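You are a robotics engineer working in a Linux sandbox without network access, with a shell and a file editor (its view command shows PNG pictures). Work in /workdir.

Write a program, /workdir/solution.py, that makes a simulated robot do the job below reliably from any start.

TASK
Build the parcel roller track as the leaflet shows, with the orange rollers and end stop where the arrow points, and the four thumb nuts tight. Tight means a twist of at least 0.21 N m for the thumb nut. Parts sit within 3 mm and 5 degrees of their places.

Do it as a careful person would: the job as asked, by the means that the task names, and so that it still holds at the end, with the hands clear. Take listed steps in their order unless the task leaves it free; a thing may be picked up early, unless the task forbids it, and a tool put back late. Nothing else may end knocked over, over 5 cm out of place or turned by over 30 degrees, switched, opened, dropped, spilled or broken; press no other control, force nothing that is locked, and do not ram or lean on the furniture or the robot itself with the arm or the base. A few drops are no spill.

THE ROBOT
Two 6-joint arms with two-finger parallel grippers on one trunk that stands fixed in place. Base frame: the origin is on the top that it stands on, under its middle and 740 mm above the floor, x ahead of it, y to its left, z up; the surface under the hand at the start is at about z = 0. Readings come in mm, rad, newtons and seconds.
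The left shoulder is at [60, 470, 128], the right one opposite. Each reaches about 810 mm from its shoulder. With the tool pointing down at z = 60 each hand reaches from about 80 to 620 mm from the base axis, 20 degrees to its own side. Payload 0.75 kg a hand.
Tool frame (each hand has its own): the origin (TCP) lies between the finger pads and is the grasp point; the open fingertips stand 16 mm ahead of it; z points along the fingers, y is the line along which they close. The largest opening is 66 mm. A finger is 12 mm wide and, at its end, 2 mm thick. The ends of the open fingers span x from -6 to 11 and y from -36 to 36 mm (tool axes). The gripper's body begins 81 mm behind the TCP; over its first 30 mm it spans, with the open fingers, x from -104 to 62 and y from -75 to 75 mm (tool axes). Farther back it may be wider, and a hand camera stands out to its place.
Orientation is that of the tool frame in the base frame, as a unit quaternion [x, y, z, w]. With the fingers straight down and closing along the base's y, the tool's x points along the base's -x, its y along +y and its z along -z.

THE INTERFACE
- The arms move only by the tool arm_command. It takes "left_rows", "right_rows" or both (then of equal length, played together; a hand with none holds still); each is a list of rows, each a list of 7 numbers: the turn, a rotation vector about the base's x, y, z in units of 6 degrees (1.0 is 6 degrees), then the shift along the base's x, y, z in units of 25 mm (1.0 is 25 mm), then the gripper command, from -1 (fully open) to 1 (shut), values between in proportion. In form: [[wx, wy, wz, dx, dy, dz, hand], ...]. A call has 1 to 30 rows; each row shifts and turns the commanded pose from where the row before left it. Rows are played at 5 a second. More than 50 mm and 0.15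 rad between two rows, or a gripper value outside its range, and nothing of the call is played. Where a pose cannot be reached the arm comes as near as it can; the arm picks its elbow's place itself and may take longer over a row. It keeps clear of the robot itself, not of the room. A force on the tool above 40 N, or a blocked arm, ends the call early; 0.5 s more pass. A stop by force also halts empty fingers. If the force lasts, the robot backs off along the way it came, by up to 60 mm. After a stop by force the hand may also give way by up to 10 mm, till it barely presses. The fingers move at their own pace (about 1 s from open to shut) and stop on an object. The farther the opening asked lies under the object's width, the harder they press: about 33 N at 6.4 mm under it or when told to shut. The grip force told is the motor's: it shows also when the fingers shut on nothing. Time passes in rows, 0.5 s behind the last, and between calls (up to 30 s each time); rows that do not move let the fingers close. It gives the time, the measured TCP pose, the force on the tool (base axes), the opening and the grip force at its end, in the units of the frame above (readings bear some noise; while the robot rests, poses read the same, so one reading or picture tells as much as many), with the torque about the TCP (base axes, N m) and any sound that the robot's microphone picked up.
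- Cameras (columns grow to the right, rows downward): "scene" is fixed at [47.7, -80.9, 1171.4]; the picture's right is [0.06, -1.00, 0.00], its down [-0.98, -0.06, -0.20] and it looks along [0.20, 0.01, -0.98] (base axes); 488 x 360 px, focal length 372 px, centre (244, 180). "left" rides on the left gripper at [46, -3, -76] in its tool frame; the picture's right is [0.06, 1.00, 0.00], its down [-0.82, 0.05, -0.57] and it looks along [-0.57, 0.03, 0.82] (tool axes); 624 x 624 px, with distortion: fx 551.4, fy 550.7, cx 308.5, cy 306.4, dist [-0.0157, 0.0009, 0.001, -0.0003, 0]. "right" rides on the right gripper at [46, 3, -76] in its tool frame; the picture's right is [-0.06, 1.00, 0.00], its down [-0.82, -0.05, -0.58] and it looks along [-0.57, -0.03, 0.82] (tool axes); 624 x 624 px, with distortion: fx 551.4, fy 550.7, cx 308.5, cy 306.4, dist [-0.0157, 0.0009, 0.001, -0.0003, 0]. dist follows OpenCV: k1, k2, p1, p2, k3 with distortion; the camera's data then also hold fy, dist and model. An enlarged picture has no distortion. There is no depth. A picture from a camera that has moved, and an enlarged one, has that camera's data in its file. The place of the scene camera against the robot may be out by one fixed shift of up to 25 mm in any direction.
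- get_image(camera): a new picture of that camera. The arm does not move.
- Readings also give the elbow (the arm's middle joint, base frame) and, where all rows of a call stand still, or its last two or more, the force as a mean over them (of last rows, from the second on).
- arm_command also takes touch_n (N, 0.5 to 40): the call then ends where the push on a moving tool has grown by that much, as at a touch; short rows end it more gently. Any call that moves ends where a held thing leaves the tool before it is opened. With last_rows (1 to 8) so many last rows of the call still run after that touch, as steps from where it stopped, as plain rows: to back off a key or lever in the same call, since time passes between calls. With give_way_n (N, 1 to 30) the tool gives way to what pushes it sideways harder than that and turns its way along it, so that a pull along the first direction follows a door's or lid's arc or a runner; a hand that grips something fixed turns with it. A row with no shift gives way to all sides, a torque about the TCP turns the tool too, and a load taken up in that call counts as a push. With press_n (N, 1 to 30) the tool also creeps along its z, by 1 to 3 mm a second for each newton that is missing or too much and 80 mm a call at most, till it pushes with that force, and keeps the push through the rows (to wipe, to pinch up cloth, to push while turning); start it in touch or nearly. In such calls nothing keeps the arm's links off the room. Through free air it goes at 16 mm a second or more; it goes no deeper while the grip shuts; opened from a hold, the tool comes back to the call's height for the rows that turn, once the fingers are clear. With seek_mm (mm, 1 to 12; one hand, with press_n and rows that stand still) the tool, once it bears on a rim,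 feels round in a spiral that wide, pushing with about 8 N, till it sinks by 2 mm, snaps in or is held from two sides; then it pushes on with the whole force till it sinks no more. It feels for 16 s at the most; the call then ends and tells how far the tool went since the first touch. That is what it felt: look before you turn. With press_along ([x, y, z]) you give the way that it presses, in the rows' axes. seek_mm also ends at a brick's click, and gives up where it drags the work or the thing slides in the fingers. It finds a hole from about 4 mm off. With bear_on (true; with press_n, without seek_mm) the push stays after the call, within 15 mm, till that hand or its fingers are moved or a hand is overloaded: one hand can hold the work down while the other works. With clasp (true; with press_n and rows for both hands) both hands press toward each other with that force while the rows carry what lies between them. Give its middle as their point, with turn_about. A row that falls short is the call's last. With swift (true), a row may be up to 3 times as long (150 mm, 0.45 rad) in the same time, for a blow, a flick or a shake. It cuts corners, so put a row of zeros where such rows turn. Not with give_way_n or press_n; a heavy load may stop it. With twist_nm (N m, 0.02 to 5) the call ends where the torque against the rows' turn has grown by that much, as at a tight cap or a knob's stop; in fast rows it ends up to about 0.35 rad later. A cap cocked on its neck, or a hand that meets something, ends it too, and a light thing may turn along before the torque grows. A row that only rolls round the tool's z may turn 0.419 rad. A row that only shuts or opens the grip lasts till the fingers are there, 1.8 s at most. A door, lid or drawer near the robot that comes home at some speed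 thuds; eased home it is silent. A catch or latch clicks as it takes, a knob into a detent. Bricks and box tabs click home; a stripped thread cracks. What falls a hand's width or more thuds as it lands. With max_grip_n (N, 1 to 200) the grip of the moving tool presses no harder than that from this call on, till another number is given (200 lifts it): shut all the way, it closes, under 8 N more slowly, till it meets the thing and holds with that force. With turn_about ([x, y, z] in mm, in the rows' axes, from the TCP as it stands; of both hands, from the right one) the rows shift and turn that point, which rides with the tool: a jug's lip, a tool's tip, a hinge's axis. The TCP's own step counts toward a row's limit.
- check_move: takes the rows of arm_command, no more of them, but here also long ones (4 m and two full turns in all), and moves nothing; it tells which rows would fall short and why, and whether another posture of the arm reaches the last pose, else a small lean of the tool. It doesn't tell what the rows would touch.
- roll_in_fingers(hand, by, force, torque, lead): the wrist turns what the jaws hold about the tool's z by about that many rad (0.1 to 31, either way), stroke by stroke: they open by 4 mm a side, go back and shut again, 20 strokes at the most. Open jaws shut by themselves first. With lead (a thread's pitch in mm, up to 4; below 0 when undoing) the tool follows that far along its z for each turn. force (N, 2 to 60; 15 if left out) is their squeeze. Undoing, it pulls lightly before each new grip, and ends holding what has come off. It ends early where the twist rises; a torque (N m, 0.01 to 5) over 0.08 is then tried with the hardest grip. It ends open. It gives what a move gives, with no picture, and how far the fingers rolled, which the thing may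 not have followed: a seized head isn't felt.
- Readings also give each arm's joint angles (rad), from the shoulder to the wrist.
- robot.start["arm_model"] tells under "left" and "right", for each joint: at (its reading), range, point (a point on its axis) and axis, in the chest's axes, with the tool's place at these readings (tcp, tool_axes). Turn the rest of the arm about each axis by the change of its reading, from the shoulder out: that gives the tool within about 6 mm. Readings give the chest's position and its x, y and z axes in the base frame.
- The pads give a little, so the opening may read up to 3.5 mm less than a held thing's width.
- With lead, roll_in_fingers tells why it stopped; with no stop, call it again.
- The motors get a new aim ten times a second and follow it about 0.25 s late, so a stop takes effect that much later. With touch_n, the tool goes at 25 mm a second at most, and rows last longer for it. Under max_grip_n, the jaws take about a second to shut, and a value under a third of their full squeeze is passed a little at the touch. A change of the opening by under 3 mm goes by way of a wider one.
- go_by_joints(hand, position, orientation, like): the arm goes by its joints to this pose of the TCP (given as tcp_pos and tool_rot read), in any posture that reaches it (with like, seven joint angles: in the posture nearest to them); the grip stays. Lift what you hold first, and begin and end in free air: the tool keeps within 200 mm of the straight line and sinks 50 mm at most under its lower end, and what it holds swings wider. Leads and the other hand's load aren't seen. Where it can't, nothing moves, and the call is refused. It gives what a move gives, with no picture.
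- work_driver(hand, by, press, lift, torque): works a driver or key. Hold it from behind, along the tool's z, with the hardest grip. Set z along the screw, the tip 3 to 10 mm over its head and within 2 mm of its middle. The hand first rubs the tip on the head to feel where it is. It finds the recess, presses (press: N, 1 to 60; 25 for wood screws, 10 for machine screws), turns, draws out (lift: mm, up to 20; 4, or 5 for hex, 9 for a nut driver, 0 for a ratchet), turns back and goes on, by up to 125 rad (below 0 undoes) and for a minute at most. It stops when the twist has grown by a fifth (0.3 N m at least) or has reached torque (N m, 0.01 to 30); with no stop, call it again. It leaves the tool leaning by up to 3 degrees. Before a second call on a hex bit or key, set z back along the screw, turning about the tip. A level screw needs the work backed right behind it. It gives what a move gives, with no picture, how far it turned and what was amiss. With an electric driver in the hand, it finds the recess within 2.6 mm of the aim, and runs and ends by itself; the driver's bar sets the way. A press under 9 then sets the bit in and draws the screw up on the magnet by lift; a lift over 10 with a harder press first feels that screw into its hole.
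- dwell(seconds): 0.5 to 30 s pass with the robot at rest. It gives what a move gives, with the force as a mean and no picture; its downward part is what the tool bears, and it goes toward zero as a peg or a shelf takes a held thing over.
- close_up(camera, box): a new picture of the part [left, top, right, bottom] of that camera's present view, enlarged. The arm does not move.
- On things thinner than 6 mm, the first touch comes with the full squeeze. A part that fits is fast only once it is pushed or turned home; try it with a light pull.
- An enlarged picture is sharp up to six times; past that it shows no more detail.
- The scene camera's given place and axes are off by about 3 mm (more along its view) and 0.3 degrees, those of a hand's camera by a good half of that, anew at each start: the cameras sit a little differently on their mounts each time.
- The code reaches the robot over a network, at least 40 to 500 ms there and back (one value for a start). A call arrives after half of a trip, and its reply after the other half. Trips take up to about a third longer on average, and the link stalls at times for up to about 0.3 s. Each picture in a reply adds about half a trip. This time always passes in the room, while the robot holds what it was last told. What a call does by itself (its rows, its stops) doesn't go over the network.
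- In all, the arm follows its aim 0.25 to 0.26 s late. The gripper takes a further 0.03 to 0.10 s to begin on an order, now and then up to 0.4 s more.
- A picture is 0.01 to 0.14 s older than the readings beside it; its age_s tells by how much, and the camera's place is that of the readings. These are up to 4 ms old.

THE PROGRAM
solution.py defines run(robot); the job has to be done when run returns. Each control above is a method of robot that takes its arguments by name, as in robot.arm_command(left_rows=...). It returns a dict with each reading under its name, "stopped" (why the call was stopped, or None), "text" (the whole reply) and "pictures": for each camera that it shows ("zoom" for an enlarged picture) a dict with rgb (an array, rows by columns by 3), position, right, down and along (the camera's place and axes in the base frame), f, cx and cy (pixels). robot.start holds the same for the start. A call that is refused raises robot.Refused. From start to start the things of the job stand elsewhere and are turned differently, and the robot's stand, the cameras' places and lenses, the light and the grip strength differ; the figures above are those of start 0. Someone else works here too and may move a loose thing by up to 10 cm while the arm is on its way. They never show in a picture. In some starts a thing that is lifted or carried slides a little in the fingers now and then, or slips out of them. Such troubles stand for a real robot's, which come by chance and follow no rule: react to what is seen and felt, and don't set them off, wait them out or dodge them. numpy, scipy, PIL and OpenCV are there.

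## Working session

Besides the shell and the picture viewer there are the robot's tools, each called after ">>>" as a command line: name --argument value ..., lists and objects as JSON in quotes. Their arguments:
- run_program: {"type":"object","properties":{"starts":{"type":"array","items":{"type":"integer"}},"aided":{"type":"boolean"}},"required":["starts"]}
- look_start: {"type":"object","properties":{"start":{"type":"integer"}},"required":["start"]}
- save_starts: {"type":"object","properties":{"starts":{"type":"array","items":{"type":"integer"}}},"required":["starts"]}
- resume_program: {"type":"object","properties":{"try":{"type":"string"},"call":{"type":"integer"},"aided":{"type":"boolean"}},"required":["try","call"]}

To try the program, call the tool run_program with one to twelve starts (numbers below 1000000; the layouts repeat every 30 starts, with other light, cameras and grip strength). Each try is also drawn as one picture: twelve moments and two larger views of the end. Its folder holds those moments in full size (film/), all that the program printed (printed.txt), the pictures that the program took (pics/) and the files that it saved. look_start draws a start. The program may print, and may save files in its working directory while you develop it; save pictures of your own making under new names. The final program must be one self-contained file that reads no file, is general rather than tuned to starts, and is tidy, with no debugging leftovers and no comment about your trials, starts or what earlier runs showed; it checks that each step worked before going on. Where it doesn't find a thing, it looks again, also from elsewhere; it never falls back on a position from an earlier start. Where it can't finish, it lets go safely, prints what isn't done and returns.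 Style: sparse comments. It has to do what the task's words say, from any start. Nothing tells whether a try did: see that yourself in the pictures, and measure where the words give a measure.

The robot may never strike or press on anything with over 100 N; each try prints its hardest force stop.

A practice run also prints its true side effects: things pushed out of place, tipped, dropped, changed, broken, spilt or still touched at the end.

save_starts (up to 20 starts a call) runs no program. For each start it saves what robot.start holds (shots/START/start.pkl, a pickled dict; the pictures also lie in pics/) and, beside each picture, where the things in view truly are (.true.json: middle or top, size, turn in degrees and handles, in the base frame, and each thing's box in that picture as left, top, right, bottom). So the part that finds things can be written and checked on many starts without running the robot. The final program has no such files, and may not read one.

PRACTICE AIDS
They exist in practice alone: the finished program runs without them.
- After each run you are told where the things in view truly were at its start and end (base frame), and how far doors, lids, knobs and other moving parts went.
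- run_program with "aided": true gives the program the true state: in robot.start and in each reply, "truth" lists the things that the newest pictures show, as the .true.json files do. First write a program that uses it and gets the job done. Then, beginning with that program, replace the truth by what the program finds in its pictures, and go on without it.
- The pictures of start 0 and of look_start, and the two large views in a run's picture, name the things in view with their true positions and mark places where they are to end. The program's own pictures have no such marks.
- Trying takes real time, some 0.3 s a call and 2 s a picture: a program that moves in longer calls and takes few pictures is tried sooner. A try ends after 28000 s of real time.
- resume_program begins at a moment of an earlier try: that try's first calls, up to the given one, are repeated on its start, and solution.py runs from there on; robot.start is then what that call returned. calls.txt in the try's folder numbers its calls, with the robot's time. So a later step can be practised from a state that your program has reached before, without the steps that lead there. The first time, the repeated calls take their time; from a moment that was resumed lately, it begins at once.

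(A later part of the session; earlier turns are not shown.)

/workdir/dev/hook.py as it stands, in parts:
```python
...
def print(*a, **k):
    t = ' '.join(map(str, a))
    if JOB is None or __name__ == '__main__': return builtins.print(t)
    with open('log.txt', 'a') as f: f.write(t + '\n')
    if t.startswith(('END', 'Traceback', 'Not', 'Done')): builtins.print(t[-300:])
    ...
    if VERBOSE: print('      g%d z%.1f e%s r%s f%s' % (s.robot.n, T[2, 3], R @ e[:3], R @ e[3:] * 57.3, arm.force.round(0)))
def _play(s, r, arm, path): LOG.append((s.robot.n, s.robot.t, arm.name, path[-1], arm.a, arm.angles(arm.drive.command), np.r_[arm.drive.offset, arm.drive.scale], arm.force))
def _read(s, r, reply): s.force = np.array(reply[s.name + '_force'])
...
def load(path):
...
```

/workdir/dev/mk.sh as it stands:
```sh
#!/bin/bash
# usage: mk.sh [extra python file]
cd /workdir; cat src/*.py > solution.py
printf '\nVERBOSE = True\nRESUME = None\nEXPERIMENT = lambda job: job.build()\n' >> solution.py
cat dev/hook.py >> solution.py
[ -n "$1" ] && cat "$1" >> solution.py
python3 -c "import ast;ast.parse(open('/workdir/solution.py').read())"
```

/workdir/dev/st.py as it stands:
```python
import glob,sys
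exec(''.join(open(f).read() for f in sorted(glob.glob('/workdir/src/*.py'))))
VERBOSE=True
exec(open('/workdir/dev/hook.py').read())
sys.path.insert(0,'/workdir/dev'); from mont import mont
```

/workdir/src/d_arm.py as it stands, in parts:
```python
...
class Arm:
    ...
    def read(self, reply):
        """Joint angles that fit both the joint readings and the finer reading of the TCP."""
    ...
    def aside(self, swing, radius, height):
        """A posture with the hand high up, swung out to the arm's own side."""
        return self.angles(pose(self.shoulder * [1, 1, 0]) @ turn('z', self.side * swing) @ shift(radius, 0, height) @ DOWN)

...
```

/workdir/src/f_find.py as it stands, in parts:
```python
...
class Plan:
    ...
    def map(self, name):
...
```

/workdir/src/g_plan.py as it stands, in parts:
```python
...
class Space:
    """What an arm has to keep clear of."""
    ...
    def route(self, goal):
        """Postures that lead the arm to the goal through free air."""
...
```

```bash
cd /workdir; ls runs | tail -10; ls runs/026_start2 | grep -v '^v' | head -40; cat dev/t10.py; cat > dev/t20.py <<'E'
exec(open('/workdir/dev/st.py').read())
import time
for s in (2,8):
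    J,n=load(glob.glob('/workdir/runs/026_start%d/state_*_end.pkl'%s)[0])
    w=J.world
    for arm in J.arms:
        t=time.time()
        try:
            r=Space(w,arm).route(arm.aside(.15,250,240)); print(s,arm.name,len(r),time.time()-t)
        except Trouble as e: print(s,arm.name,e)
E
python3 dev/t20.py
```

```text
024_start0
025_start0
026_start1
026_start2
026_start3
026_start4
026_start5
026_start6
026_start7
026_start8
calls.txt
film
film.png
log.txt
moves.pkl
pics
printed.txt
solution.py
state_0045_rail.pkl
state_0058_rail.pkl
state_0059_rail.pkl
state_0060_rail.pkl
state_0061_rail.pkl
state_0062_rail.pkl
state_0063_rail.pkl
state_0064_end.pkl
exec(open('/workdir/dev/st.py').read())
import json
def pic(run,name,cam):
    d=json.load(open('runs/%s/pics/%s.json'%(run,name))); d['rgb']=cv2.imread('runs/%s/pics/%s.png'%(run,name))[:,:,::-1]; return View(cam,d)
out=[]
for st,name,cam in (('0431_bar','468_zoom','right'),('0220_steel','245_zoom','right')):
    J,n=load('runs/020_start0/state_%s.pkl'%st); W=J.world
    v=W.accept(pic('020_start0',name,cam))
    for p in W.known():
        if p.holder is W.bed: W.blur(p,doubt(.7,.3,.003,.005))
    W.observe(v); Tc=W.camera(v)[0]
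    for p in [p for p in W.of(*ROLLERS) if p.holder is W.bed][:9]:
        M=inv(Tc)@W.where(p); e=inv(M)[:3,3]; d=unit(np.r_[0,e[1:]])
        xs=np.arange(42,54,.1); rows=[]
        if not v.within(v.pixels(apply(M,[[-52,0,0],[52,0,0]]))).all(): continue
        for sgn in(-1,1):
            for ang in (-.9,.9):
                dd=turn('x',ang)[:3,:3]@d
                u=v.pixels(apply(M,np.outer(xs*sgn,[1,0,0])+9.5*dd)).astype(np.float32); g=cv2.remap(v.image,u[None],None,cv2.INTER_LINEAR)[0].mean(1)
                k=np.argmin(np.gradient(g)[:60]); rows.append(xs[k])
        print(p.kind,p.T[0,3].round(),'eye',e.round(),np.round(rows,1))
    im=cv2.convertScaleAbs(v.rgb[:,:,::-1].copy(),alpha=2); out.append(im)
a=out[0]; cv2.imwrite('view/a.png',np.hstack([cv2.resize(a[20:340,x:x+130],None,fx=4,fy=4,interpolation=cv2.INTER_CUBIC) for x in (75,410)]))
2 left 1 0.009047508239746094
2 right 1 0.02444911003112793
8 left 1 0.017893075942993164
8 right 3 0.02899789810180664
```

```bash
cd /workdir; python3 -c "import pyflakes" 2>&1; cat > dev/names.py <<'E'
import ast,builtins,glob,symtable,sys
src=''.join(open(f).read() for f in sorted(glob.glob('/workdir/src/*.py')))
top=symtable.symtable(src,'s','exec'); glob_={s.get_name() for s in top.get_symbols() if s.is_assigned() or s.is_imported() or s.is_namespace()}
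used=set()
def walk(t):
    for s in t.get_symbols():
        if s.is_global() and s.is_referenced():
            used.add(s.get_name())
            if s.get_name() not in glob_ and not hasattr(builtins,s.get_name()): print('undefined',t.get_name(),s.get_name())
        if t.get_type()=='function' and s.is_local() and s.is_assigned() and not s.is_referenced() and s.get_name()!='_' and not any(s.get_name() in [x.get_name() for x in c.get_symbols()] for c in t.get_children()): print('unused local',t.get_name(),s.get_name())
    for c in t.get_children(): walk(c)
walk(top); print('unused globals',glob_-used)
tree=ast.parse(src)
attrs={n.attr for n in ast.walk(tree) if isinstance(n,ast.Attribute) and isinstance(n.ctx,ast.Load)}
for n in ast.walk(tree):
    if isinstance(n,ast.ClassDef):
        for f in n.body:
            if isinstance(f,ast.FunctionDef) and f.name not in attrs and not f.name.startswith('__'): print('unused method',n.name,f.name)
st={n.attr for n in ast.walk(tree) if isinstance(n,ast.Attribute) and isinstance(n.ctx,ast.Store)}
print('stored, never read',st-attrs)
print('longest line',max(map(len,src.split('\n'))))
E
python3 dev/names.py
cat > dev/t21.py <<'E'
exec(open('/workdir/dev/st.py').read())
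import time
J,n=load(sorted(glob.glob('/workdir/runs/026_start3/state_*_bar.pkl'))[0]); w=J.world
import json
def pic(path,cam):
    d=json.load(open(path+'.json')); d['rgb']=cv2.imread(path+'.png')[:,:,::-1]; return d
fs=sorted(glob.glob('/workdir/runs/026_start3/pics/*.json'))[:16]; print([f.split('/')[-1] for f in fs])
E
python3 dev/t21.py
```

```text
Traceback (most recent call last):
  File "<string>", line 1, in <module>
    import pyflakes
ModuleNotFoundError: No module named 'pyflakes'
unused local between d
unused local best_shift small
unused local finger_points x0
unused local finger_points x1
unused local true_frames B
unused local observe Gc
unused local observe pad
unused local observe ends
unused local observe matched
unused local observe w
unused local discover skin
unused local grasps tips
unused local grasps pad
unused local viewpoints leans
unused local next_move arms
unused local overview ys
unused local post_watcher bodies
unused globals {'finger_shape', 'Job', 'TABLE'}
unused method Job survey
unused method Job build
stored, never read {'fit'}
longest line 145
['000_left.json', '000_right.json', '000_scene.json', '004_zoom.json', '005_zoom.json', '006_zoom.json', '007_zoom.json', '008_zoom.json', '009_zoom.json', '010_zoom.json', '011_zoom.json', '012_zoom.json', '013_scene.json', '017_left.json', '020_left.json', '022_left.json']
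```

```bash
cd /workdir; dev/mk.sh
```

```text
(no output)
```

>>> run_program --starts '[9,10,11,12,13,14,15,16,17,18,19,20]' --aided true

```text
start 9: the program ran to its end; ended at 111 s after 47 calls; force stops 0; side effects: none; picture: runs/027_start9/film.png
truly, at the start (base frame, mm): track bed middle [300.0, 14.0, 39.0], turned -88.0 degrees; notched rail middle [315.0, 216.0, 15.0], turned -4.0 degrees; guide bar middle [346.0, 272.0, 8.0], turned 1.0 degrees; spacer middle [134.0, -194.0, 6.0], turned 53.0 degrees; notched rail middle [381.0, -215.0, 15.0], turned 0.0 degrees; guide bar middle [360.0, -256.0, 8.0], turned 2.0 degrees; spacer middle [107.0, -101.0, 6.0], turned -96.0 degrees; end stop middle [448.0, 2.0, 12.0], turned -10.0 degrees; steel roller middle [257.0, 400.0, 24.0], turned 0.0 degrees; steel roller middle [369.0, 400.0, 24.0], turned 0.0 degrees; steel roller middle [371.0, -380.0, 24.0], turned 0.0 degrees; steel roller middle [425.0, 400.0, 24.0], turned 0.0 degrees; brake roller middle [315.0, 400.0, 24.0], turned 0.0 degrees; brake roller middle [313.0, -380.0, 24.0], turned 0.0 degrees; thumb nut middle [440.0, 120.0, 8.0], turned -171.0 degrees; thumb nut middle [583.0, 262.0, 8.0], turned 54.0 degrees
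truly, at the end (base frame, mm): track bed middle [300.0, 14.0, 39.0], turned -88.0 degrees; notched rail middle [315.0, 216.0, 15.0], turned -4.0 degrees; guide bar middle [346.0, 272.0, 8.0], turned 1.0 degrees; spacer middle [134.0, -194.0, 6.0], turned 53.0 degrees; notched rail middle [381.0, -215.0, 15.0], turned 0.0 degrees; guide bar middle [360.0, -256.0, 8.0], turned 2.0 degrees; spacer middle [107.0, -101.0, 6.0], turned -96.0 degrees; end stop middle [448.0, 2.0, 12.0], turned -10.0 degrees; steel roller middle [257.0, 400.0, 24.0], turned 0.0 degrees; steel roller middle [257.0, -380.0, 24.0], turned 0.0 degrees; steel roller middle [369.0, 400.0, 24.0], turned 0.0 degrees; steel roller middle [371.0, -380.0, 24.0], turned 0.0 degrees; steel roller middle [425.0, 400.0, 24.0], turned 0.0 degrees; brake roller middle [315.0, 400.0, 24.0], turned 0.0 degrees; brake roller middle [313.0, -380.0, 24.0], turned 0.0 degrees; thumb nut middle [440.0, 120.0, 8.0], turned -171.0 degrees
 f(s, *a, **k)
  File "solution.py", line 1436, in glide
    self.play(arm, path, touching)
    ~~~~~~~~~^^^^^^^^^^^^^^^^^^^^^
  File "solution.py", line 2015, in g
    if after: after(s, r, *a, **k)
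              ~~~~~^^^^^^^^^^^^^^^
TypeError: _play() takes 4 positional arguments but 5 were given

END call 47 t 110.6 cpu 25 MB 246

start 10: the program ran to its end; ended at 108 s after 48 calls; force stops 0; side effects: none; picture: runs/027_start10/film.png
truly, at the start (base frame, mm): track bed middle [177.0, 0.0, 39.0], turned -84.0 degrees; notched rail middle [274.0, 234.0, 15.0], turned 172.0 degrees; guide bar middle [555.0, 302.0, 8.0], turned 176.0 degrees; spacer middle [325.0, 93.0, 6.0], turned 142.0 degrees; notched rail middle [385.0, -223.0, 15.0], turned 2.0 degrees; guide bar middle [332.0, -267.0, 8.0], turned -1.0 degrees; spacer middle [513.0, -335.0, 6.0], turned 30.0 degrees; end stop middle [483.0, -18.0, 12.0], turned -10.0 degrees; steel roller middle [257.0, 400.0, 24.0], turned 0.0 degrees; steel roller middle [257.0, -380.0, 24.0], turned 0.0 degrees; steel roller middle [369.0, 400.0, 24.0], turned 0.0 degrees; steel roller middle [371.0, -380.0, 24.0], turned 0.0 degrees; steel roller middle [425.0, 400.0, 24.0], turned 0.0 degrees; brake roller middle [315.0, 400.0, 24.0], turned 0.0 degrees; brake roller middle [313.0, -380.0, 24.0], turned 0.0 degrees; thumb nut middle [340.0, 44.0, 8.0], turned -141.0 degrees
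truly, at the end (base frame, mm): track bed middle [177.0, 0.0, 39.0], turned -84.0 degrees; notched rail middle [274.0, 234.0, 15.0], turned 172.0 degrees; guide bar middle [555.0, 302.0, 8.0], turned 176.0 degrees; spacer middle [325.0, 93.0, 6.0], turned 142.0 degrees; notched rail middle [385.0, -223.0, 15.0], turned 2.0 degrees; guide bar middle [332.0, -267.0, 8.0], turned -1.0 degrees; end stop middle [483.0, -18.0, 12.0], turned -10.0 degrees; steel roller middle [257.0, 400.0, 24.0], turned 0.0 degrees; steel roller middle [257.0, -380.0, 24.0], turned 0.0 degrees; steel roller middle [369.0, 400.0, 24.0], turned 0.0 degrees; steel roller middle [425.0, 400.0, 24.0], turned 0.0 degrees; brake roller middle [315.0, 400.0, 24.0], turned 0.0 degrees; brake roller middle [313.0, -380.0, 24.0], turned 0.0 degrees; thumb nut middle [340.0, 44.0, 8.0], turned -141.0 degrees; thumb nut middle [424.0, 77.0, 8.0], turned 168.0 degrees; thumb nut middle [460.0, -168.0, 8.0], turned -151.0 degrees
 f(s, *a, **k)
  File "solution.py", line 1436, in glide
    self.play(arm, path, touching)
    ~~~~~~~~~^^^^^^^^^^^^^^^^^^^^^
  File "solution.py", line 2015, in g
    if after: after(s, r, *a, **k)
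              ~~~~~^^^^^^^^^^^^^^^
TypeError: _play() takes 4 positional arguments but 5 were given

END call 48 t 107.9 cpu 23 MB 229

start 11: the program ran to its end; ended at 99 s after 47 calls; force stops 0; side effects: none; picture: runs/027_start11/film.png
truly, at the start (base frame, mm): track bed middle [295.0, -4.0, 39.0], turned -86.0 degrees; notched rail middle [377.0, 253.0, 15.0], turned 0.0 degrees; guide bar middle [368.0, 292.0, 8.0], turned 0.0 degrees; spacer middle [441.0, 156.0, 6.0], turned 119.0 degrees; notched rail middle [381.0, -215.0, 15.0], turned 0.0 degrees; guide bar middle [245.0, -262.0, 8.0], turned 175.0 degrees; spacer middle [132.0, -40.0, 6.0], turned 118.0 degrees; end stop middle [488.0, -36.0, 12.0], turned 5.0 degrees; steel roller middle [257.0, 400.0, 24.0], turned 0.0 degrees; steel roller middle [369.0, 400.0, 24.0], turned 0.0 degrees; steel roller middle [371.0, -380.0, 24.0], turned 0.0 degrees; steel roller middle [425.0, 400.0, 24.0], turned 0.0 degrees; brake roller middle [315.0, 400.0, 24.0], turned 0.0 degrees; thumb nut middle [373.0, 203.0, 8.0], turned -5.0 degrees; thumb nut middle [411.0, 62.0, 8.0], turned 90.0 degrees; thumb nut middle [427.0, -150.0, 8.0], turned 85.0 degrees
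truly, at the end (base frame, mm): track bed middle [295.0, -4.0, 39.0], turned -86.0 degrees; notched rail middle [377.0, 253.0, 15.0], turned 0.0 degrees; guide bar middle [368.0, 292.0, 8.0], turned 0.0 degrees; spacer middle [441.0, 156.0, 6.0], turned 119.0 degrees; notched rail middle [381.0, -215.0, 15.0], turned 0.0 degrees; guide bar middle [245.0, -262.0, 8.0], turned 175.0 degrees; spacer middle [132.0, -40.0, 6.0], turned 118.0 degrees; end stop middle [488.0, -36.0, 12.0], turned 5.0 degrees; steel roller middle [257.0, 400.0, 24.0], turned 0.0 degrees; steel roller middle [257.0, -380.0, 24.0], turned 0.0 degrees; steel roller middle [369.0, 400.0, 24.0], turned 0.0 degrees; steel roller middle [371.0, -380.0, 24.0], turned 0.0 degrees; steel roller middle [425.0, 400.0, 24.0], turned 0.0 degrees; brake roller middle [315.0, 400.0, 24.0], turned 0.0 degrees; brake roller middle [313.0, -380.0, 24.0], turned 0.0 degrees; thumb nut middle [373.0, 203.0, 8.0], turned -5.0 degrees
 f(s, *a, **k)
  File "solution.py", line 1436, in glide
    self.play(arm, path, touching)
    ~~~~~~~~~^^^^^^^^^^^^^^^^^^^^^
  File "solution.py", line 2015, in g
    if after: after(s, r, *a, **k)
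              ~~~~~^^^^^^^^^^^^^^^
TypeError: _play() takes 4 positional arguments but 5 were given

END call 47 t 99.3 cpu 22 MB 245

start 12: the program ran to its end; ended at 104 s after 46 calls; force stops 0; side effects: none; picture: runs/027_start12/film.png
truly, at the start (base frame, mm): track bed middle [289.0, 92.0, 39.0], turned -85.0 degrees; notched rail middle [359.0, 295.0, 15.0], turned 4.0 degrees; guide bar middle [379.0, 359.0, 8.0], turned 0.0 degrees; spacer middle [495.0, -130.0, 6.0], turned 108.0 degrees; notched rail middle [402.0, -175.0, 15.0], turned 0.0 degrees; guide bar middle [361.0, -224.0, 8.0], turned -5.0 degrees; spacer middle [91.0, -37.0, 6.0], turned -146.0 degrees; end stop middle [476.0, 7.0, 12.0], turned 0.0 degrees; steel roller middle [257.0, 450.0, 24.0], turned 0.0 degrees; steel roller middle [257.0, -330.0, 24.0], turned 0.0 degrees; steel roller middle [369.0, 450.0, 24.0], turned 0.0 degrees; steel roller middle [371.0, -330.0, 24.0], turned 0.0 degrees; steel roller middle [425.0, 450.0, 24.0], turned 0.0 degrees; brake roller middle [315.0, 450.0, 24.0], turned 0.0 degrees; brake roller middle [313.0, -330.0, 24.0], turned 0.0 degrees; thumb nut middle [479.0, 120.0, 8.0], turned -96.0 degrees
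truly, at the end (base frame, mm): track bed middle [289.0, 92.0, 39.0], turned -85.0 degrees; notched rail middle [359.0, 295.0, 15.0], turned 4.0 degrees; guide bar middle [379.0, 359.0, 8.0], turned 0.0 degrees; spacer middle [495.0, -130.0, 6.0], turned 108.0 degrees; notched rail middle [402.0, -175.0, 15.0], turned 0.0 degrees; guide bar middle [361.0, -224.0, 8.0], turned -5.0 degrees; spacer middle [91.0, -37.0, 6.0], turned -146.0 degrees; end stop middle [476.0, 7.0, 12.0], turned 0.0 degrees; steel roller middle [257.0, 450.0, 24.0], turned 0.0 degrees; steel roller middle [257.0, -330.0, 24.0], turned 0.0 degrees; steel roller middle [369.0, 450.0, 24.0], turned 0.0 degrees; steel roller middle [371.0, -330.0, 24.0], turned 0.0 degrees; steel roller middle [425.0, 450.0, 24.0], turned 0.0 degrees; brake roller middle [315.0, 450.0, 24.0], turned 0.0 degrees; brake roller middle [313.0, -330.0, 24.0], turned 0.0 degrees; thumb nut middle [479.0, 120.0, 8.0], turned -96.0 degrees
 f(s, *a, **k)
  File "solution.py", line 1436, in glide
    self.play(arm, path, touching)
    ~~~~~~~~~^^^^^^^^^^^^^^^^^^^^^
  File "solution.py", line 2015, in g
    if after: after(s, r, *a, **k)
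              ~~~~~^^^^^^^^^^^^^^^
TypeError: _play() takes 4 positional arguments but 5 were given

END call 46 t 104.0 cpu 26 MB 244

start 13: the program ran to its end; ended at 107 s after 47 calls; force stops 0; side effects: none; picture: runs/027_start13/film.png
truly, at the start (base frame, mm): track bed middle [296.0, 33.0, 39.0], turned -88.0 degrees; notched rail middle [387.0, 251.0, 15.0], turned 2.0 degrees; guide bar middle [325.0, 299.0, 8.0], turned 1.0 degrees; spacer middle [419.0, 195.0, 6.0], turned -123.0 degrees; notched rail middle [313.0, -206.0, 15.0], turned -11.0 degrees; guide bar middle [356.0, -277.0, 8.0], turned -1.0 degrees; spacer middle [135.0, 4.0, 6.0], turned -111.0 degrees; end stop middle [489.0, 2.0, 12.0], turned -5.0 degrees; steel roller middle [257.0, 400.0, 24.0], turned 0.0 degrees; steel roller middle [257.0, -380.0, 24.0], turned 0.0 degrees; steel roller middle [369.0, 400.0, 24.0], turned 0.0 degrees; steel roller middle [371.0, -380.0, 24.0], turned 0.0 degrees; steel roller middle [425.0, 400.0, 24.0], turned 0.0 degrees; brake roller middle [315.0, 400.0, 24.0], turned 0.0 degrees; brake roller middle [313.0, -380.0, 24.0], turned 0.0 degrees; thumb nut middle [537.0, 328.0, 8.0], turned 88.0 degrees
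truly, at the end (base frame, mm): track bed middle [296.0, 33.0, 39.0], turned -88.0 degrees; notched rail middle [387.0, 251.0, 15.0], turned 2.0 degrees; guide bar middle [325.0, 299.0, 8.0], turned 1.0 degrees; spacer middle [419.0, 195.0, 6.0], turned -123.0 degrees; notched rail middle [313.0, -206.0, 15.0], turned -11.0 degrees; guide bar middle [356.0, -277.0, 8.0], turned -1.0 degrees; spacer middle [135.0, 4.0, 6.0], turned -111.0 degrees; end stop middle [489.0, 2.0, 12.0], turned -5.0 degrees; steel roller middle [257.0, 400.0, 24.0], turned 0.0 degrees; steel roller middle [257.0, -380.0, 24.0], turned 0.0 degrees; steel roller middle [369.0, 400.0, 24.0], turned 0.0 degrees; steel roller middle [371.0, -380.0, 24.0], turned 0.0 degrees; steel roller middle [425.0, 400.0, 24.0], turned 0.0 degrees; brake roller middle [315.0, 400.0, 24.0], turned 0.0 degrees; brake roller middle [313.0, -380.0, 24.0], turned 0.0 degrees; thumb nut middle [444.0, 115.0, 8.0], turned -80.0 degrees
 f(s, *a, **k)
  File "solution.py", line 1436, in glide
    self.play(arm, path, touching)
    ~~~~~~~~~^^^^^^^^^^^^^^^^^^^^^
  File "solution.py", line 2015, in g
    if after: after(s, r, *a, **k)
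              ~~~~~^^^^^^^^^^^^^^^
TypeError: _play() takes 4 positional arguments but 5 were given

END call 47 t 106.6 cpu 25 MB 244

start 14: the program ran to its end; ended at 102 s after 44 calls; force stops 0; side effects: none; picture: runs/027_start14/film.png
truly, at the start (base frame, mm): track bed middle [183.0, 26.0, 39.0], turned -106.0 degrees; notched rail middle [381.0, 235.0, 15.0], turned 0.0 degrees; guide bar middle [196.0, 283.0, 8.0], turned -1.0 degrees; spacer middle [330.0, -101.0, 6.0], turned 50.0 degrees; notched rail middle [399.0, -223.0, 15.0], turned 2.0 degrees; guide bar middle [280.0, -275.0, 8.0], turned -174.0 degrees; spacer middle [401.0, 186.0, 6.0], turned -19.0 degrees; end stop middle [456.0, -19.0, 12.0], turned 3.0 degrees; steel roller middle [257.0, 400.0, 24.0], turned 0.0 degrees; steel roller middle [369.0, 400.0, 24.0], turned 0.0 degrees; steel roller middle [371.0, -380.0, 24.0], turned 0.0 degrees; steel roller middle [425.0, 400.0, 24.0], turned 0.0 degrees; brake roller middle [315.0, 400.0, 24.0], turned 0.0 degrees; brake roller middle [313.0, -380.0, 24.0], turned 0.0 degrees; thumb nut middle [458.0, 194.0, 8.0], turned 80.0 degrees; thumb nut middle [404.0, 27.0, 8.0], turned 69.0 degrees
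truly, at the end (base frame, mm): track bed middle [183.0, 26.0, 39.0], turned -106.0 degrees; notched rail middle [381.0, 235.0, 15.0], turned 0.0 degrees; guide bar middle [196.0, 283.0, 8.0], turned -1.0 degrees; spacer middle [330.0, -101.0, 6.0], turned 50.0 degrees; notched rail middle [399.0, -223.0, 15.0], turned 2.0 degrees; guide bar middle [280.0, -275.0, 8.0], turned -174.0 degrees; end stop middle [456.0, -19.0, 12.0], turned 3.0 degrees; steel roller middle [257.0, 400.0, 24.0], turned 0.0 degrees; steel roller middle [257.0, -380.0, 24.0], turned 0.0 degrees; steel roller middle [371.0, -380.0, 24.0], turned 0.0 degrees; steel roller middle [425.0, 400.0, 24.0], turned 0.0 degrees; brake roller middle [315.0, 400.0, 24.0], turned 0.0 degrees; brake roller middle [313.0, -380.0, 24.0], turned 0.0 degrees; thumb nut middle [458.0, 194.0, 8.0], turned 80.0 degrees; thumb nut middle [404.0, 27.0, 8.0], turned 69.0 degrees; thumb nut middle [446.0, 121.0, 8.0], turned 125.0 degrees
 f(s, *a, **k)
  File "solution.py", line 1436, in glide
    self.play(arm, path, touching)
    ~~~~~~~~~^^^^^^^^^^^^^^^^^^^^^
  File "solution.py", line 2015, in g
    if after: after(s, r, *a, **k)
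              ~~~~~^^^^^^^^^^^^^^^
TypeError: _play() takes 4 positional arguments but 5 were given

END call 44 t 102.5 cpu 22 MB 222

start 15: the program ran to its end; ended at 120 s after 44 calls; force stops 0; side effects: none; picture: runs/027_start15/film.png
truly, at the start (base frame, mm): track bed middle [243.0, 81.0, 39.0], turned -71.0 degrees; notched rail middle [324.0, 307.0, 15.0], turned 0.0 degrees; guide bar middle [331.0, 340.0, 8.0], turned 0.0 degrees; spacer middle [442.0, 129.0, 6.0], turned -153.0 degrees; notched rail middle [316.0, -184.0, 15.0], turned 1.0 degrees; guide bar middle [324.0, -238.0, 8.0], turned 0.0 degrees; spacer middle [434.0, 259.0, 6.0], turned -35.0 degrees; end stop middle [427.0, 4.0, 12.0], turned -13.0 degrees; steel roller middle [207.0, 450.0, 24.0], turned 0.0 degrees; steel roller middle [207.0, -330.0, 24.0], turned 0.0 degrees; steel roller middle [319.0, 450.0, 24.0], turned 0.0 degrees; steel roller middle [321.0, -330.0, 24.0], turned 0.0 degrees; steel roller middle [375.0, 450.0, 24.0], turned 0.0 degrees; brake roller middle [265.0, 450.0, 24.0], turned 0.0 degrees; brake roller middle [263.0, -330.0, 24.0], turned 0.0 degrees; thumb nut middle [440.0, 402.0, 8.0], turned 25.0 degrees
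truly, at the end (base frame, mm): track bed middle [243.0, 81.0, 39.0], turned -71.0 degrees; notched rail middle [324.0, 307.0, 15.0], turned 0.0 degrees; guide bar middle [331.0, 340.0, 8.0], turned 0.0 degrees; spacer middle [442.0, 129.0, 6.0], turned -153.0 degrees; notched rail middle [316.0, -184.0, 15.0], turned 1.0 degrees; guide bar middle [324.0, -238.0, 8.0], turned 0.0 degrees; spacer middle [434.0, 259.0, 6.0], turned -35.0 degrees; end stop middle [427.0, 4.0, 12.0], turned -13.0 degrees; steel roller middle [207.0, 450.0, 24.0], turned 0.0 degrees; steel roller middle [207.0, -330.0, 24.0], turned 0.0 degrees; steel roller middle [319.0, 450.0, 24.0], turned 0.0 degrees; steel roller middle [321.0, -330.0, 24.0], turned 0.0 degrees; steel roller middle [375.0, 450.0, 24.0], turned 0.0 degrees; brake roller middle [265.0, 450.0, 24.0], turned 0.0 degrees; brake roller middle [263.0, -330.0, 24.0], turned 0.0 degrees; thumb nut middle [440.0, 402.0, 8.0], turned 25.0 degrees
 f(s, *a, **k)
  File "solution.py", line 1436, in glide
    self.play(arm, path, touching)
    ~~~~~~~~~^^^^^^^^^^^^^^^^^^^^^
  File "solution.py", line 2015, in g
    if after: after(s, r, *a, **k)
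              ~~~~~^^^^^^^^^^^^^^^
TypeError: _play() takes 4 positional arguments but 5 were given

END call 44 t 120.3 cpu 36 MB 240

start 16: the program ran to its end; ended at 103 s after 45 calls; force stops 0; side effects: none; picture: runs/027_start16/film.png
truly, at the start (base frame, mm): track bed middle [153.0, 37.0, 39.0], turned 84.0 degrees; notched rail middle [370.0, 254.0, 15.0], turned -1.0 degrees; guide bar middle [370.0, 297.0, 8.0], turned -1.0 degrees; spacer middle [495.0, 338.0, 6.0], turned -2.0 degrees; notched rail middle [274.0, -192.0, 15.0], turned 177.0 degrees; guide bar middle [392.0, -250.0, 8.0], turned -2.0 degrees; spacer middle [408.0, -82.0, 6.0], turned -172.0 degrees; end stop middle [500.0, 36.0, 12.0], turned -1.0 degrees; steel roller middle [257.0, 400.0, 24.0], turned 0.0 degrees; steel roller middle [257.0, -380.0, 24.0], turned 0.0 degrees; steel roller middle [369.0, 400.0, 24.0], turned 0.0 degrees; steel roller middle [371.0, -380.0, 24.0], turned 0.0 degrees; steel roller middle [425.0, 400.0, 24.0], turned 0.0 degrees; brake roller middle [315.0, 400.0, 24.0], turned 0.0 degrees; brake roller middle [313.0, -380.0, 24.0], turned 0.0 degrees; thumb nut middle [431.0, 169.0, 8.0], turned -126.0 degrees
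truly, at the end (base frame, mm): track bed middle [153.0, 37.0, 39.0], turned 84.0 degrees; notched rail middle [370.0, 254.0, 15.0], turned -1.0 degrees; guide bar middle [370.0, 297.0, 8.0], turned -1.0 degrees; notched rail middle [274.0, -192.0, 15.0], turned 177.0 degrees; guide bar middle [392.0, -250.0, 8.0], turned -2.0 degrees; spacer middle [408.0, -82.0, 6.0], turned -172.0 degrees; end stop middle [500.0, 36.0, 12.0], turned -1.0 degrees; steel roller middle [257.0, 400.0, 24.0], turned 0.0 degrees; steel roller middle [257.0, -380.0, 24.0], turned 0.0 degrees; steel roller middle [369.0, 400.0, 24.0], turned 0.0 degrees; steel roller middle [371.0, -380.0, 24.0], turned 0.0 degrees; steel roller middle [425.0, 400.0, 24.0], turned 0.0 degrees; brake roller middle [313.0, -380.0, 24.0], turned 0.0 degrees; thumb nut middle [431.0, 169.0, 8.0], turned -126.0 degrees; thumb nut middle [326.0, 131.0, 8.0], turned -78.0 degrees; thumb nut middle [412.0, -18.0, 8.0], turned 101.0 degrees
 f(s, *a, **k)
  File "solution.py", line 1436, in glide
    self.play(arm, path, touching)
    ~~~~~~~~~^^^^^^^^^^^^^^^^^^^^^
  File "solution.py", line 2015, in g
    if after: after(s, r, *a, **k)
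              ~~~~~^^^^^^^^^^^^^^^
TypeError: _play() takes 4 positional arguments but 5 were given

END call 45 t 103.4 cpu 23 MB 220

start 17: the program ran to its end; ended at 111 s after 47 calls; force stops 0; side effects: none; picture: runs/027_start17/film.png
truly, at the start (base frame, mm): track bed middle [205.0, 1.0, 39.0], turned -77.0 degrees; notched rail middle [364.0, 250.0, 15.0], turned 0.0 degrees; guide bar middle [424.0, 292.0, 8.0], turned 1.0 degrees; spacer middle [164.0, 243.0, 6.0], turned -137.0 degrees; notched rail middle [402.0, -224.0, 15.0], turned 0.0 degrees; guide bar middle [358.0, -284.0, 8.0], turned 2.0 degrees; spacer middle [440.0, -157.0, 6.0], turned -103.0 degrees; end stop middle [499.0, 35.0, 12.0], turned 3.0 degrees; steel roller middle [257.0, 400.0, 24.0], turned 0.0 degrees; steel roller middle [369.0, 400.0, 24.0], turned 0.0 degrees; steel roller middle [371.0, -380.0, 24.0], turned 0.0 degrees; steel roller middle [425.0, 400.0, 24.0], turned 0.0 degrees; brake roller middle [315.0, 400.0, 24.0], turned 0.0 degrees; brake roller middle [313.0, -380.0, 24.0], turned 0.0 degrees; thumb nut middle [383.0, 93.0, 8.0], turned 179.0 degrees; thumb nut middle [455.0, 203.0, 8.0], turned -65.0 degrees
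truly, at the end (base frame, mm): track bed middle [205.0, 1.0, 39.0], turned -77.0 degrees; notched rail middle [364.0, 250.0, 15.0], turned 0.0 degrees; guide bar middle [424.0, 292.0, 8.0], turned 1.0 degrees; spacer middle [164.0, 243.0, 6.0], turned -137.0 degrees; notched rail middle [402.0, -224.0, 15.0], turned 0.0 degrees; guide bar middle [358.0, -284.0, 8.0], turned 2.0 degrees; spacer middle [440.0, -157.0, 6.0], turned -103.0 degrees; end stop middle [499.0, 35.0, 12.0], turned 3.0 degrees; steel roller middle [257.0, 400.0, 24.0], turned 0.0 degrees; steel roller middle [257.0, -380.0, 24.0], turned 0.0 degrees; steel roller middle [371.0, -380.0, 24.0], turned 0.0 degrees; steel roller middle [425.0, 400.0, 24.0], turned 0.0 degrees; brake roller middle [315.0, 400.0, 24.0], turned 0.0 degrees; brake roller middle [313.0, -380.0, 24.0], turned 0.0 degrees; thumb nut middle [383.0, 93.0, 8.0], turned 179.0 degrees; thumb nut middle [455.0, 203.0, 8.0], turned -65.0 degrees
 f(s, *a, **k)
  File "solution.py", line 1436, in glide
    self.play(arm, path, touching)
    ~~~~~~~~~^^^^^^^^^^^^^^^^^^^^^
  File "solution.py", line 2015, in g
    if after: after(s, r, *a, **k)
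              ~~~~~^^^^^^^^^^^^^^^
TypeError: _play() takes 4 positional arguments but 5 were given

END call 47 t 111.1 cpu 25 MB 226

start 18: the program ran to its end; ended at 108 s after 46 calls; force stops 0; side effects: none; picture: runs/027_start18/film.png
truly, at the start (base frame, mm): track bed middle [270.0, 43.0, 39.0], turned -91.0 degrees; notched rail middle [381.0, 235.0, 15.0], turned 0.0 degrees; guide bar middle [290.0, 291.0, 8.0], turned -4.0 degrees; spacer middle [478.0, -118.0, 6.0], turned 26.0 degrees; notched rail middle [375.0, -228.0, 15.0], turned 1.0 degrees; guide bar middle [381.0, -270.0, 8.0], turned 0.0 degrees; spacer middle [408.0, -175.0, 6.0], turned -126.0 degrees; end stop middle [492.0, -11.0, 12.0], turned 8.0 degrees; steel roller middle [257.0, 400.0, 24.0], turned 0.0 degrees; steel roller middle [257.0, -380.0, 24.0], turned 0.0 degrees; steel roller middle [369.0, 400.0, 24.0], turned 0.0 degrees; steel roller middle [371.0, -380.0, 24.0], turned 0.0 degrees; steel roller middle [425.0, 400.0, 24.0], turned 0.0 degrees; brake roller middle [315.0, 400.0, 24.0], turned 0.0 degrees; brake roller middle [313.0, -380.0, 24.0], turned 0.0 degrees; thumb nut middle [400.0, 150.0, 8.0], turned 72.0 degrees
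truly, at the end (base frame, mm): track bed middle [270.0, 43.0, 39.0], turned -91.0 degrees; notched rail middle [381.0, 235.0, 15.0], turned 0.0 degrees; guide bar middle [290.0, 291.0, 8.0], turned -4.0 degrees; spacer middle [478.0, -118.0, 6.0], turned 26.0 degrees; notched rail middle [375.0, -228.0, 15.0], turned 1.0 degrees; guide bar middle [381.0, -270.0, 8.0], turned 0.0 degrees; spacer middle [408.0, -175.0, 6.0], turned -126.0 degrees; end stop middle [492.0, -11.0, 12.0], turned 8.0 degrees; steel roller middle [257.0, 400.0, 24.0], turned 0.0 degrees; steel roller middle [257.0, -380.0, 24.0], turned 0.0 degrees; steel roller middle [369.0, 400.0, 24.0], turned 0.0 degrees; steel roller middle [371.0, -380.0, 24.0], turned 0.0 degrees; steel roller middle [425.0, 400.0, 24.0], turned 0.0 degrees; brake roller middle [315.0, 400.0, 24.0], turned 0.0 degrees; brake roller middle [313.0, -380.0, 24.0], turned 0.0 degrees; thumb nut middle [400.0, 150.0, 8.0], turned 72.0 degrees
 f(s, *a, **k)
  File "solution.py", line 1436, in glide
    self.play(arm, path, touching)
    ~~~~~~~~~^^^^^^^^^^^^^^^^^^^^^
  File "solution.py", line 2015, in g
    if after: after(s, r, *a, **k)
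              ~~~~~^^^^^^^^^^^^^^^
TypeError: _play() takes 4 positional arguments but 5 were given

END call 46 t 108.0 cpu 24 MB 224

start 19: the program ran to its end; ended at 116 s after 43 calls; force stops 0; side effects: none; picture: runs/027_start19/film.png
truly, at the start (base frame, mm): track bed middle [288.0, 132.0, 39.0], turned -85.0 degrees; notched rail middle [364.0, 354.0, 15.0], turned -1.0 degrees; guide bar middle [401.0, 397.0, 8.0], turned 2.0 degrees; notched rail middle [233.0, -109.0, 15.0], turned 173.0 degrees; guide bar middle [381.0, -170.0, 8.0], turned 0.0 degrees; spacer middle [417.0, 72.0, 6.0], turned 49.0 degrees; end stop middle [482.0, 139.0, 12.0], turned -7.0 degrees; steel roller middle [257.0, 500.0, 24.0], turned 0.0 degrees; steel roller middle [257.0, -280.0, 24.0], turned 0.0 degrees; steel roller middle [369.0, 500.0, 24.0], turned 0.0 degrees; steel roller middle [371.0, -280.0, 24.0], turned 0.0 degrees; steel roller middle [425.0, 500.0, 24.0], turned 0.0 degrees; brake roller middle [315.0, 500.0, 24.0], turned 0.0 degrees; brake roller middle [313.0, -280.0, 24.0], turned 0.0 degrees; thumb nut middle [418.0, 142.0, 8.0], turned -139.0 degrees; thumb nut middle [408.0, 20.0, 8.0], turned 84.0 degrees
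truly, at the end (base frame, mm): track bed middle [288.0, 132.0, 39.0], turned -85.0 degrees; notched rail middle [364.0, 354.0, 15.0], turned -1.0 degrees; guide bar middle [401.0, 397.0, 8.0], turned 2.0 degrees; spacer middle [131.0, 139.0, 6.0], turned 138.0 degrees; notched rail middle [233.0, -109.0, 15.0], turned 173.0 degrees; guide bar middle [381.0, -170.0, 8.0], turned 0.0 degrees; spacer middle [417.0, 72.0, 6.0], turned 49.0 degrees; end stop middle [482.0, 139.0, 12.0], turned -7.0 degrees; steel roller middle [257.0, 500.0, 24.0], turned 0.0 degrees; steel roller middle [257.0, -280.0, 24.0], turned 0.0 degrees; steel roller middle [369.0, 500.0, 24.0], turned 0.0 degrees; steel roller middle [371.0, -280.0, 24.0], turned 0.0 degrees; steel roller middle [425.0, 500.0, 24.0], turned 0.0 degrees; brake roller middle [315.0, 500.0, 24.0], turned 0.0 degrees; brake roller middle [313.0, -280.0, 24.0], turned 0.0 degrees; thumb nut middle [418.0, 142.0, 8.0], turned -139.0 degrees
 f(s, *a, **k)
  File "solution.py", line 1436, in glide
    self.play(arm, path, touching)
    ~~~~~~~~~^^^^^^^^^^^^^^^^^^^^^
  File "solution.py", line 2015, in g
    if after: after(s, r, *a, **k)
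              ~~~~~^^^^^^^^^^^^^^^
TypeError: _play() takes 4 positional arguments but 5 were given

END call 43 t 115.7 cpu 23 MB 223

start 20: the program ran to its end; ended at 95 s after 46 calls; force stops 0; side effects: none; picture: runs/027_start20/film.png
truly, at the start (base frame, mm): track bed middle [287.0, 64.0, 39.0], turned -87.0 degrees; notched rail middle [122.0, 212.0, 15.0], turned 92.0 degrees; guide bar middle [322.0, 298.0, 8.0], turned 14.0 degrees; notched rail middle [423.0, -176.0, 15.0], turned 3.0 degrees; guide bar middle [381.0, -220.0, 8.0], turned 0.0 degrees; end stop middle [481.0, 60.0, 12.0], turned 0.0 degrees; steel roller middle [257.0, 450.0, 24.0], turned 0.0 degrees; steel roller middle [257.0, -330.0, 24.0], turned 0.0 degrees; steel roller middle [369.0, 450.0, 24.0], turned 0.0 degrees; steel roller middle [371.0, -330.0, 24.0], turned 0.0 degrees; steel roller middle [425.0, 450.0, 24.0], turned 0.0 degrees; brake roller middle [315.0, 450.0, 24.0], turned 0.0 degrees; brake roller middle [313.0, -330.0, 24.0], turned 0.0 degrees; thumb nut middle [404.0, 174.0, 8.0], turned -75.0 degrees; thumb nut middle [489.0, 456.0, 8.0], turned 154.0 degrees; thumb nut middle [498.0, -262.0, 8.0], turned -88.0 degrees
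truly, at the end (base frame, mm): track bed middle [287.0, 64.0, 39.0], turned -87.0 degrees; notched rail middle [122.0, 212.0, 15.0], turned 92.0 degrees; guide bar middle [322.0, 298.0, 8.0], turned 14.0 degrees; spacer middle [416.0, 113.0, 6.0], turned 71.0 degrees; notched rail middle [423.0, -176.0, 15.0], turned 3.0 degrees; guide bar middle [381.0, -220.0, 8.0], turned 0.0 degrees; end stop middle [481.0, 60.0, 12.0], turned 0.0 degrees; steel roller middle [257.0, 450.0, 24.0], turned 0.0 degrees; steel roller middle [257.0, -330.0, 24.0], turned 0.0 degrees; steel roller middle [369.0, 450.0, 24.0], turned 0.0 degrees; steel roller middle [371.0, -330.0, 24.0], turned 0.0 degrees; steel roller middle [425.0, 450.0, 24.0], turned 0.0 degrees; brake roller middle [315.0, 450.0, 24.0], turned 0.0 degrees; brake roller middle [313.0, -330.0, 24.0], turned 0.0 degrees; thumb nut middle [404.0, 174.0, 8.0], turned -75.0 degrees; thumb nut middle [489.0, 456.0, 8.0], turned 154.0 degrees
 f(s, *a, **k)
  File "solution.py", line 1436, in glide
    self.play(arm, path, touching)
    ~~~~~~~~~^^^^^^^^^^^^^^^^^^^^^
  File "solution.py", line 2015, in g
    if after: after(s, r, *a, **k)
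              ~~~~~^^^^^^^^^^^^^^^
TypeError: _play() takes 4 positional arguments but 5 were given

END call 46 t 95.0 cpu 26 MB 240
```

```bash
cd /workdir; sed -i 's/^def _play(s, r, arm, path):/def _play(s, r, arm, path, touching=False):/' dev/hook.py; dev/mk.sh; rm -rf runs/027_*/pics
```

```text
(no output)
```

>>> run_program --starts '[9,11]' --aided true

```text
start 9: the program ran to its end; ended at 1747 s after 1031 calls; force stops 0; side effects: none; picture: runs/028_start9/film.png
truly, at the start (base frame, mm): track bed middle [300.0, 14.0, 39.0], turned -88.0 degrees; notched rail middle [315.0, 216.0, 15.0], turned -4.0 degrees; guide bar middle [346.0, 272.0, 8.0], turned 1.0 degrees; spacer middle [134.0, -194.0, 6.0], turned 53.0 degrees; notched rail middle [381.0, -215.0, 15.0], turned 0.0 degrees; guide bar middle [360.0, -256.0, 8.0], turned 2.0 degrees; spacer middle [107.0, -101.0, 6.0], turned -96.0 degrees; end stop middle [448.0, 2.0, 12.0], turned -10.0 degrees; steel roller middle [257.0, 400.0, 24.0], turned 0.0 degrees; steel roller middle [369.0, 400.0, 24.0], turned 0.0 degrees; steel roller middle [371.0, -380.0, 24.0], turned 0.0 degrees; steel roller middle [425.0, 400.0, 24.0], turned 0.0 degrees; brake roller middle [315.0, 400.0, 24.0], turned 0.0 degrees; brake roller middle [313.0, -380.0, 24.0], turned 0.0 degrees; thumb nut middle [440.0, 120.0, 8.0], turned -171.0 degrees; thumb nut middle [583.0, 262.0, 8.0], turned 54.0 degrees
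truly, at the end (base frame, mm): track bed middle [300.0, 13.0, 39.0], turned -88.0 degrees; notched rail middle [360.0, 16.0, 26.0], turned -88.0 degrees; guide bar middle [360.0, 15.0, 49.0], turned -88.0 degrees; spacer middle [234.0, 152.0, 63.0], turned -21.0 degrees; notched rail middle [240.0, 11.0, 26.0], turned 92.0 degrees; guide bar middle [240.0, 10.0, 49.0], turned 92.0 degrees; spacer middle [355.0, 157.0, 63.0], turned -98.0 degrees; end stop middle [304.0, -129.0, 69.0], turned -88.0 degrees; steel roller middle [297.0, 49.0, 33.0], turned 92.0 degrees; steel roller middle [299.0, -23.0, 33.0], turned -88.0 degrees; steel roller middle [295.0, 121.0, 33.0], turned 92.0 degrees; steel roller middle [298.0, 13.0, 33.0], turned -88.0 degrees; steel roller middle [295.0, 85.0, 33.0], turned 92.0 degrees; brake roller middle [301.0, -59.0, 33.0], turned 92.0 degrees; brake roller middle [302.0, -95.0, 33.0], turned -88.0 degrees; thumb nut middle [235.0, 153.0, 76.0], turned -82.0 degrees
on.py", line 1952, in step
    self.move = next_move(self.world, kind, goals)
                ~~~~~~~~~^^^^^^^^^^^^^^^^^^^^^^^^^
  File "solution.py", line 1356, in next_move
    raise Trouble('no arm can bring a %s to its place' % NAMES[kind])
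sol.Trouble: no arm can bring a thumb nut to its place

END call 1031 t 1746.4 cpu 322 MB 246

start 11: the program ran to its end; ended at 854 s after 641 calls; force stops 0; side effects: none; picture: runs/028_start11/film.png
truly, at the start (base frame, mm): track bed middle [295.0, -4.0, 39.0], turned -86.0 degrees; notched rail middle [377.0, 253.0, 15.0], turned 0.0 degrees; guide bar middle [368.0, 292.0, 8.0], turned 0.0 degrees; spacer middle [441.0, 156.0, 6.0], turned 119.0 degrees; notched rail middle [381.0, -215.0, 15.0], turned 0.0 degrees; guide bar middle [245.0, -262.0, 8.0], turned 175.0 degrees; spacer middle [132.0, -40.0, 6.0], turned 118.0 degrees; end stop middle [488.0, -36.0, 12.0], turned 5.0 degrees; steel roller middle [257.0, 400.0, 24.0], turned 0.0 degrees; steel roller middle [369.0, 400.0, 24.0], turned 0.0 degrees; steel roller middle [371.0, -380.0, 24.0], turned 0.0 degrees; steel roller middle [425.0, 400.0, 24.0], turned 0.0 degrees; brake roller middle [315.0, 400.0, 24.0], turned 0.0 degrees; thumb nut middle [373.0, 203.0, 8.0], turned -5.0 degrees; thumb nut middle [411.0, 62.0, 8.0], turned 90.0 degrees; thumb nut middle [427.0, -150.0, 8.0], turned 85.0 degrees
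truly, at the end (base frame, mm): track bed middle [288.0, -10.0, 39.0], turned -84.0 degrees; notched rail middle [349.0, -3.0, 26.0], turned -84.0 degrees; guide bar middle [368.0, 292.0, 8.0], turned 0.0 degrees; spacer middle [441.0, 156.0, 6.0], turned 119.0 degrees; notched rail middle [229.0, -16.0, 26.0], turned 96.0 degrees; guide bar middle [245.0, -262.0, 8.0], turned 175.0 degrees; spacer middle [132.0, -40.0, 6.0], turned 118.0 degrees; end stop middle [488.0, -36.0, 12.0], turned 5.0 degrees; steel roller middle [257.0, 400.0, 24.0], turned 0.0 degrees; steel roller middle [257.0, -380.0, 24.0], turned 0.0 degrees; steel roller middle [369.0, 400.0, 24.0], turned 0.0 degrees; steel roller middle [371.0, -380.0, 24.0], turned 0.0 degrees; steel roller middle [425.0, 400.0, 24.0], turned 0.0 degrees; brake roller middle [315.0, 400.0, 24.0], turned 0.0 degrees; brake roller middle [313.0, -380.0, 24.0], turned 0.0 degrees; thumb nut middle [373.0, 203.0, 8.0], turned -5.0 degrees
^^^^^
  File "solution.py", line 2014, in g
    r = f(s, *a, **k)
  File "solution.py", line 1950, in step
    self.search(kind)
    ~~~~~~~~~~~^^^^^^
  File "solution.py", line 1665, in search
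    raise Trouble('a %s is not to be found' % NAMES[kind])
sol.Trouble: a notched rail is not to be found

END call 641 t 853.9 cpu 105 MB 244
```

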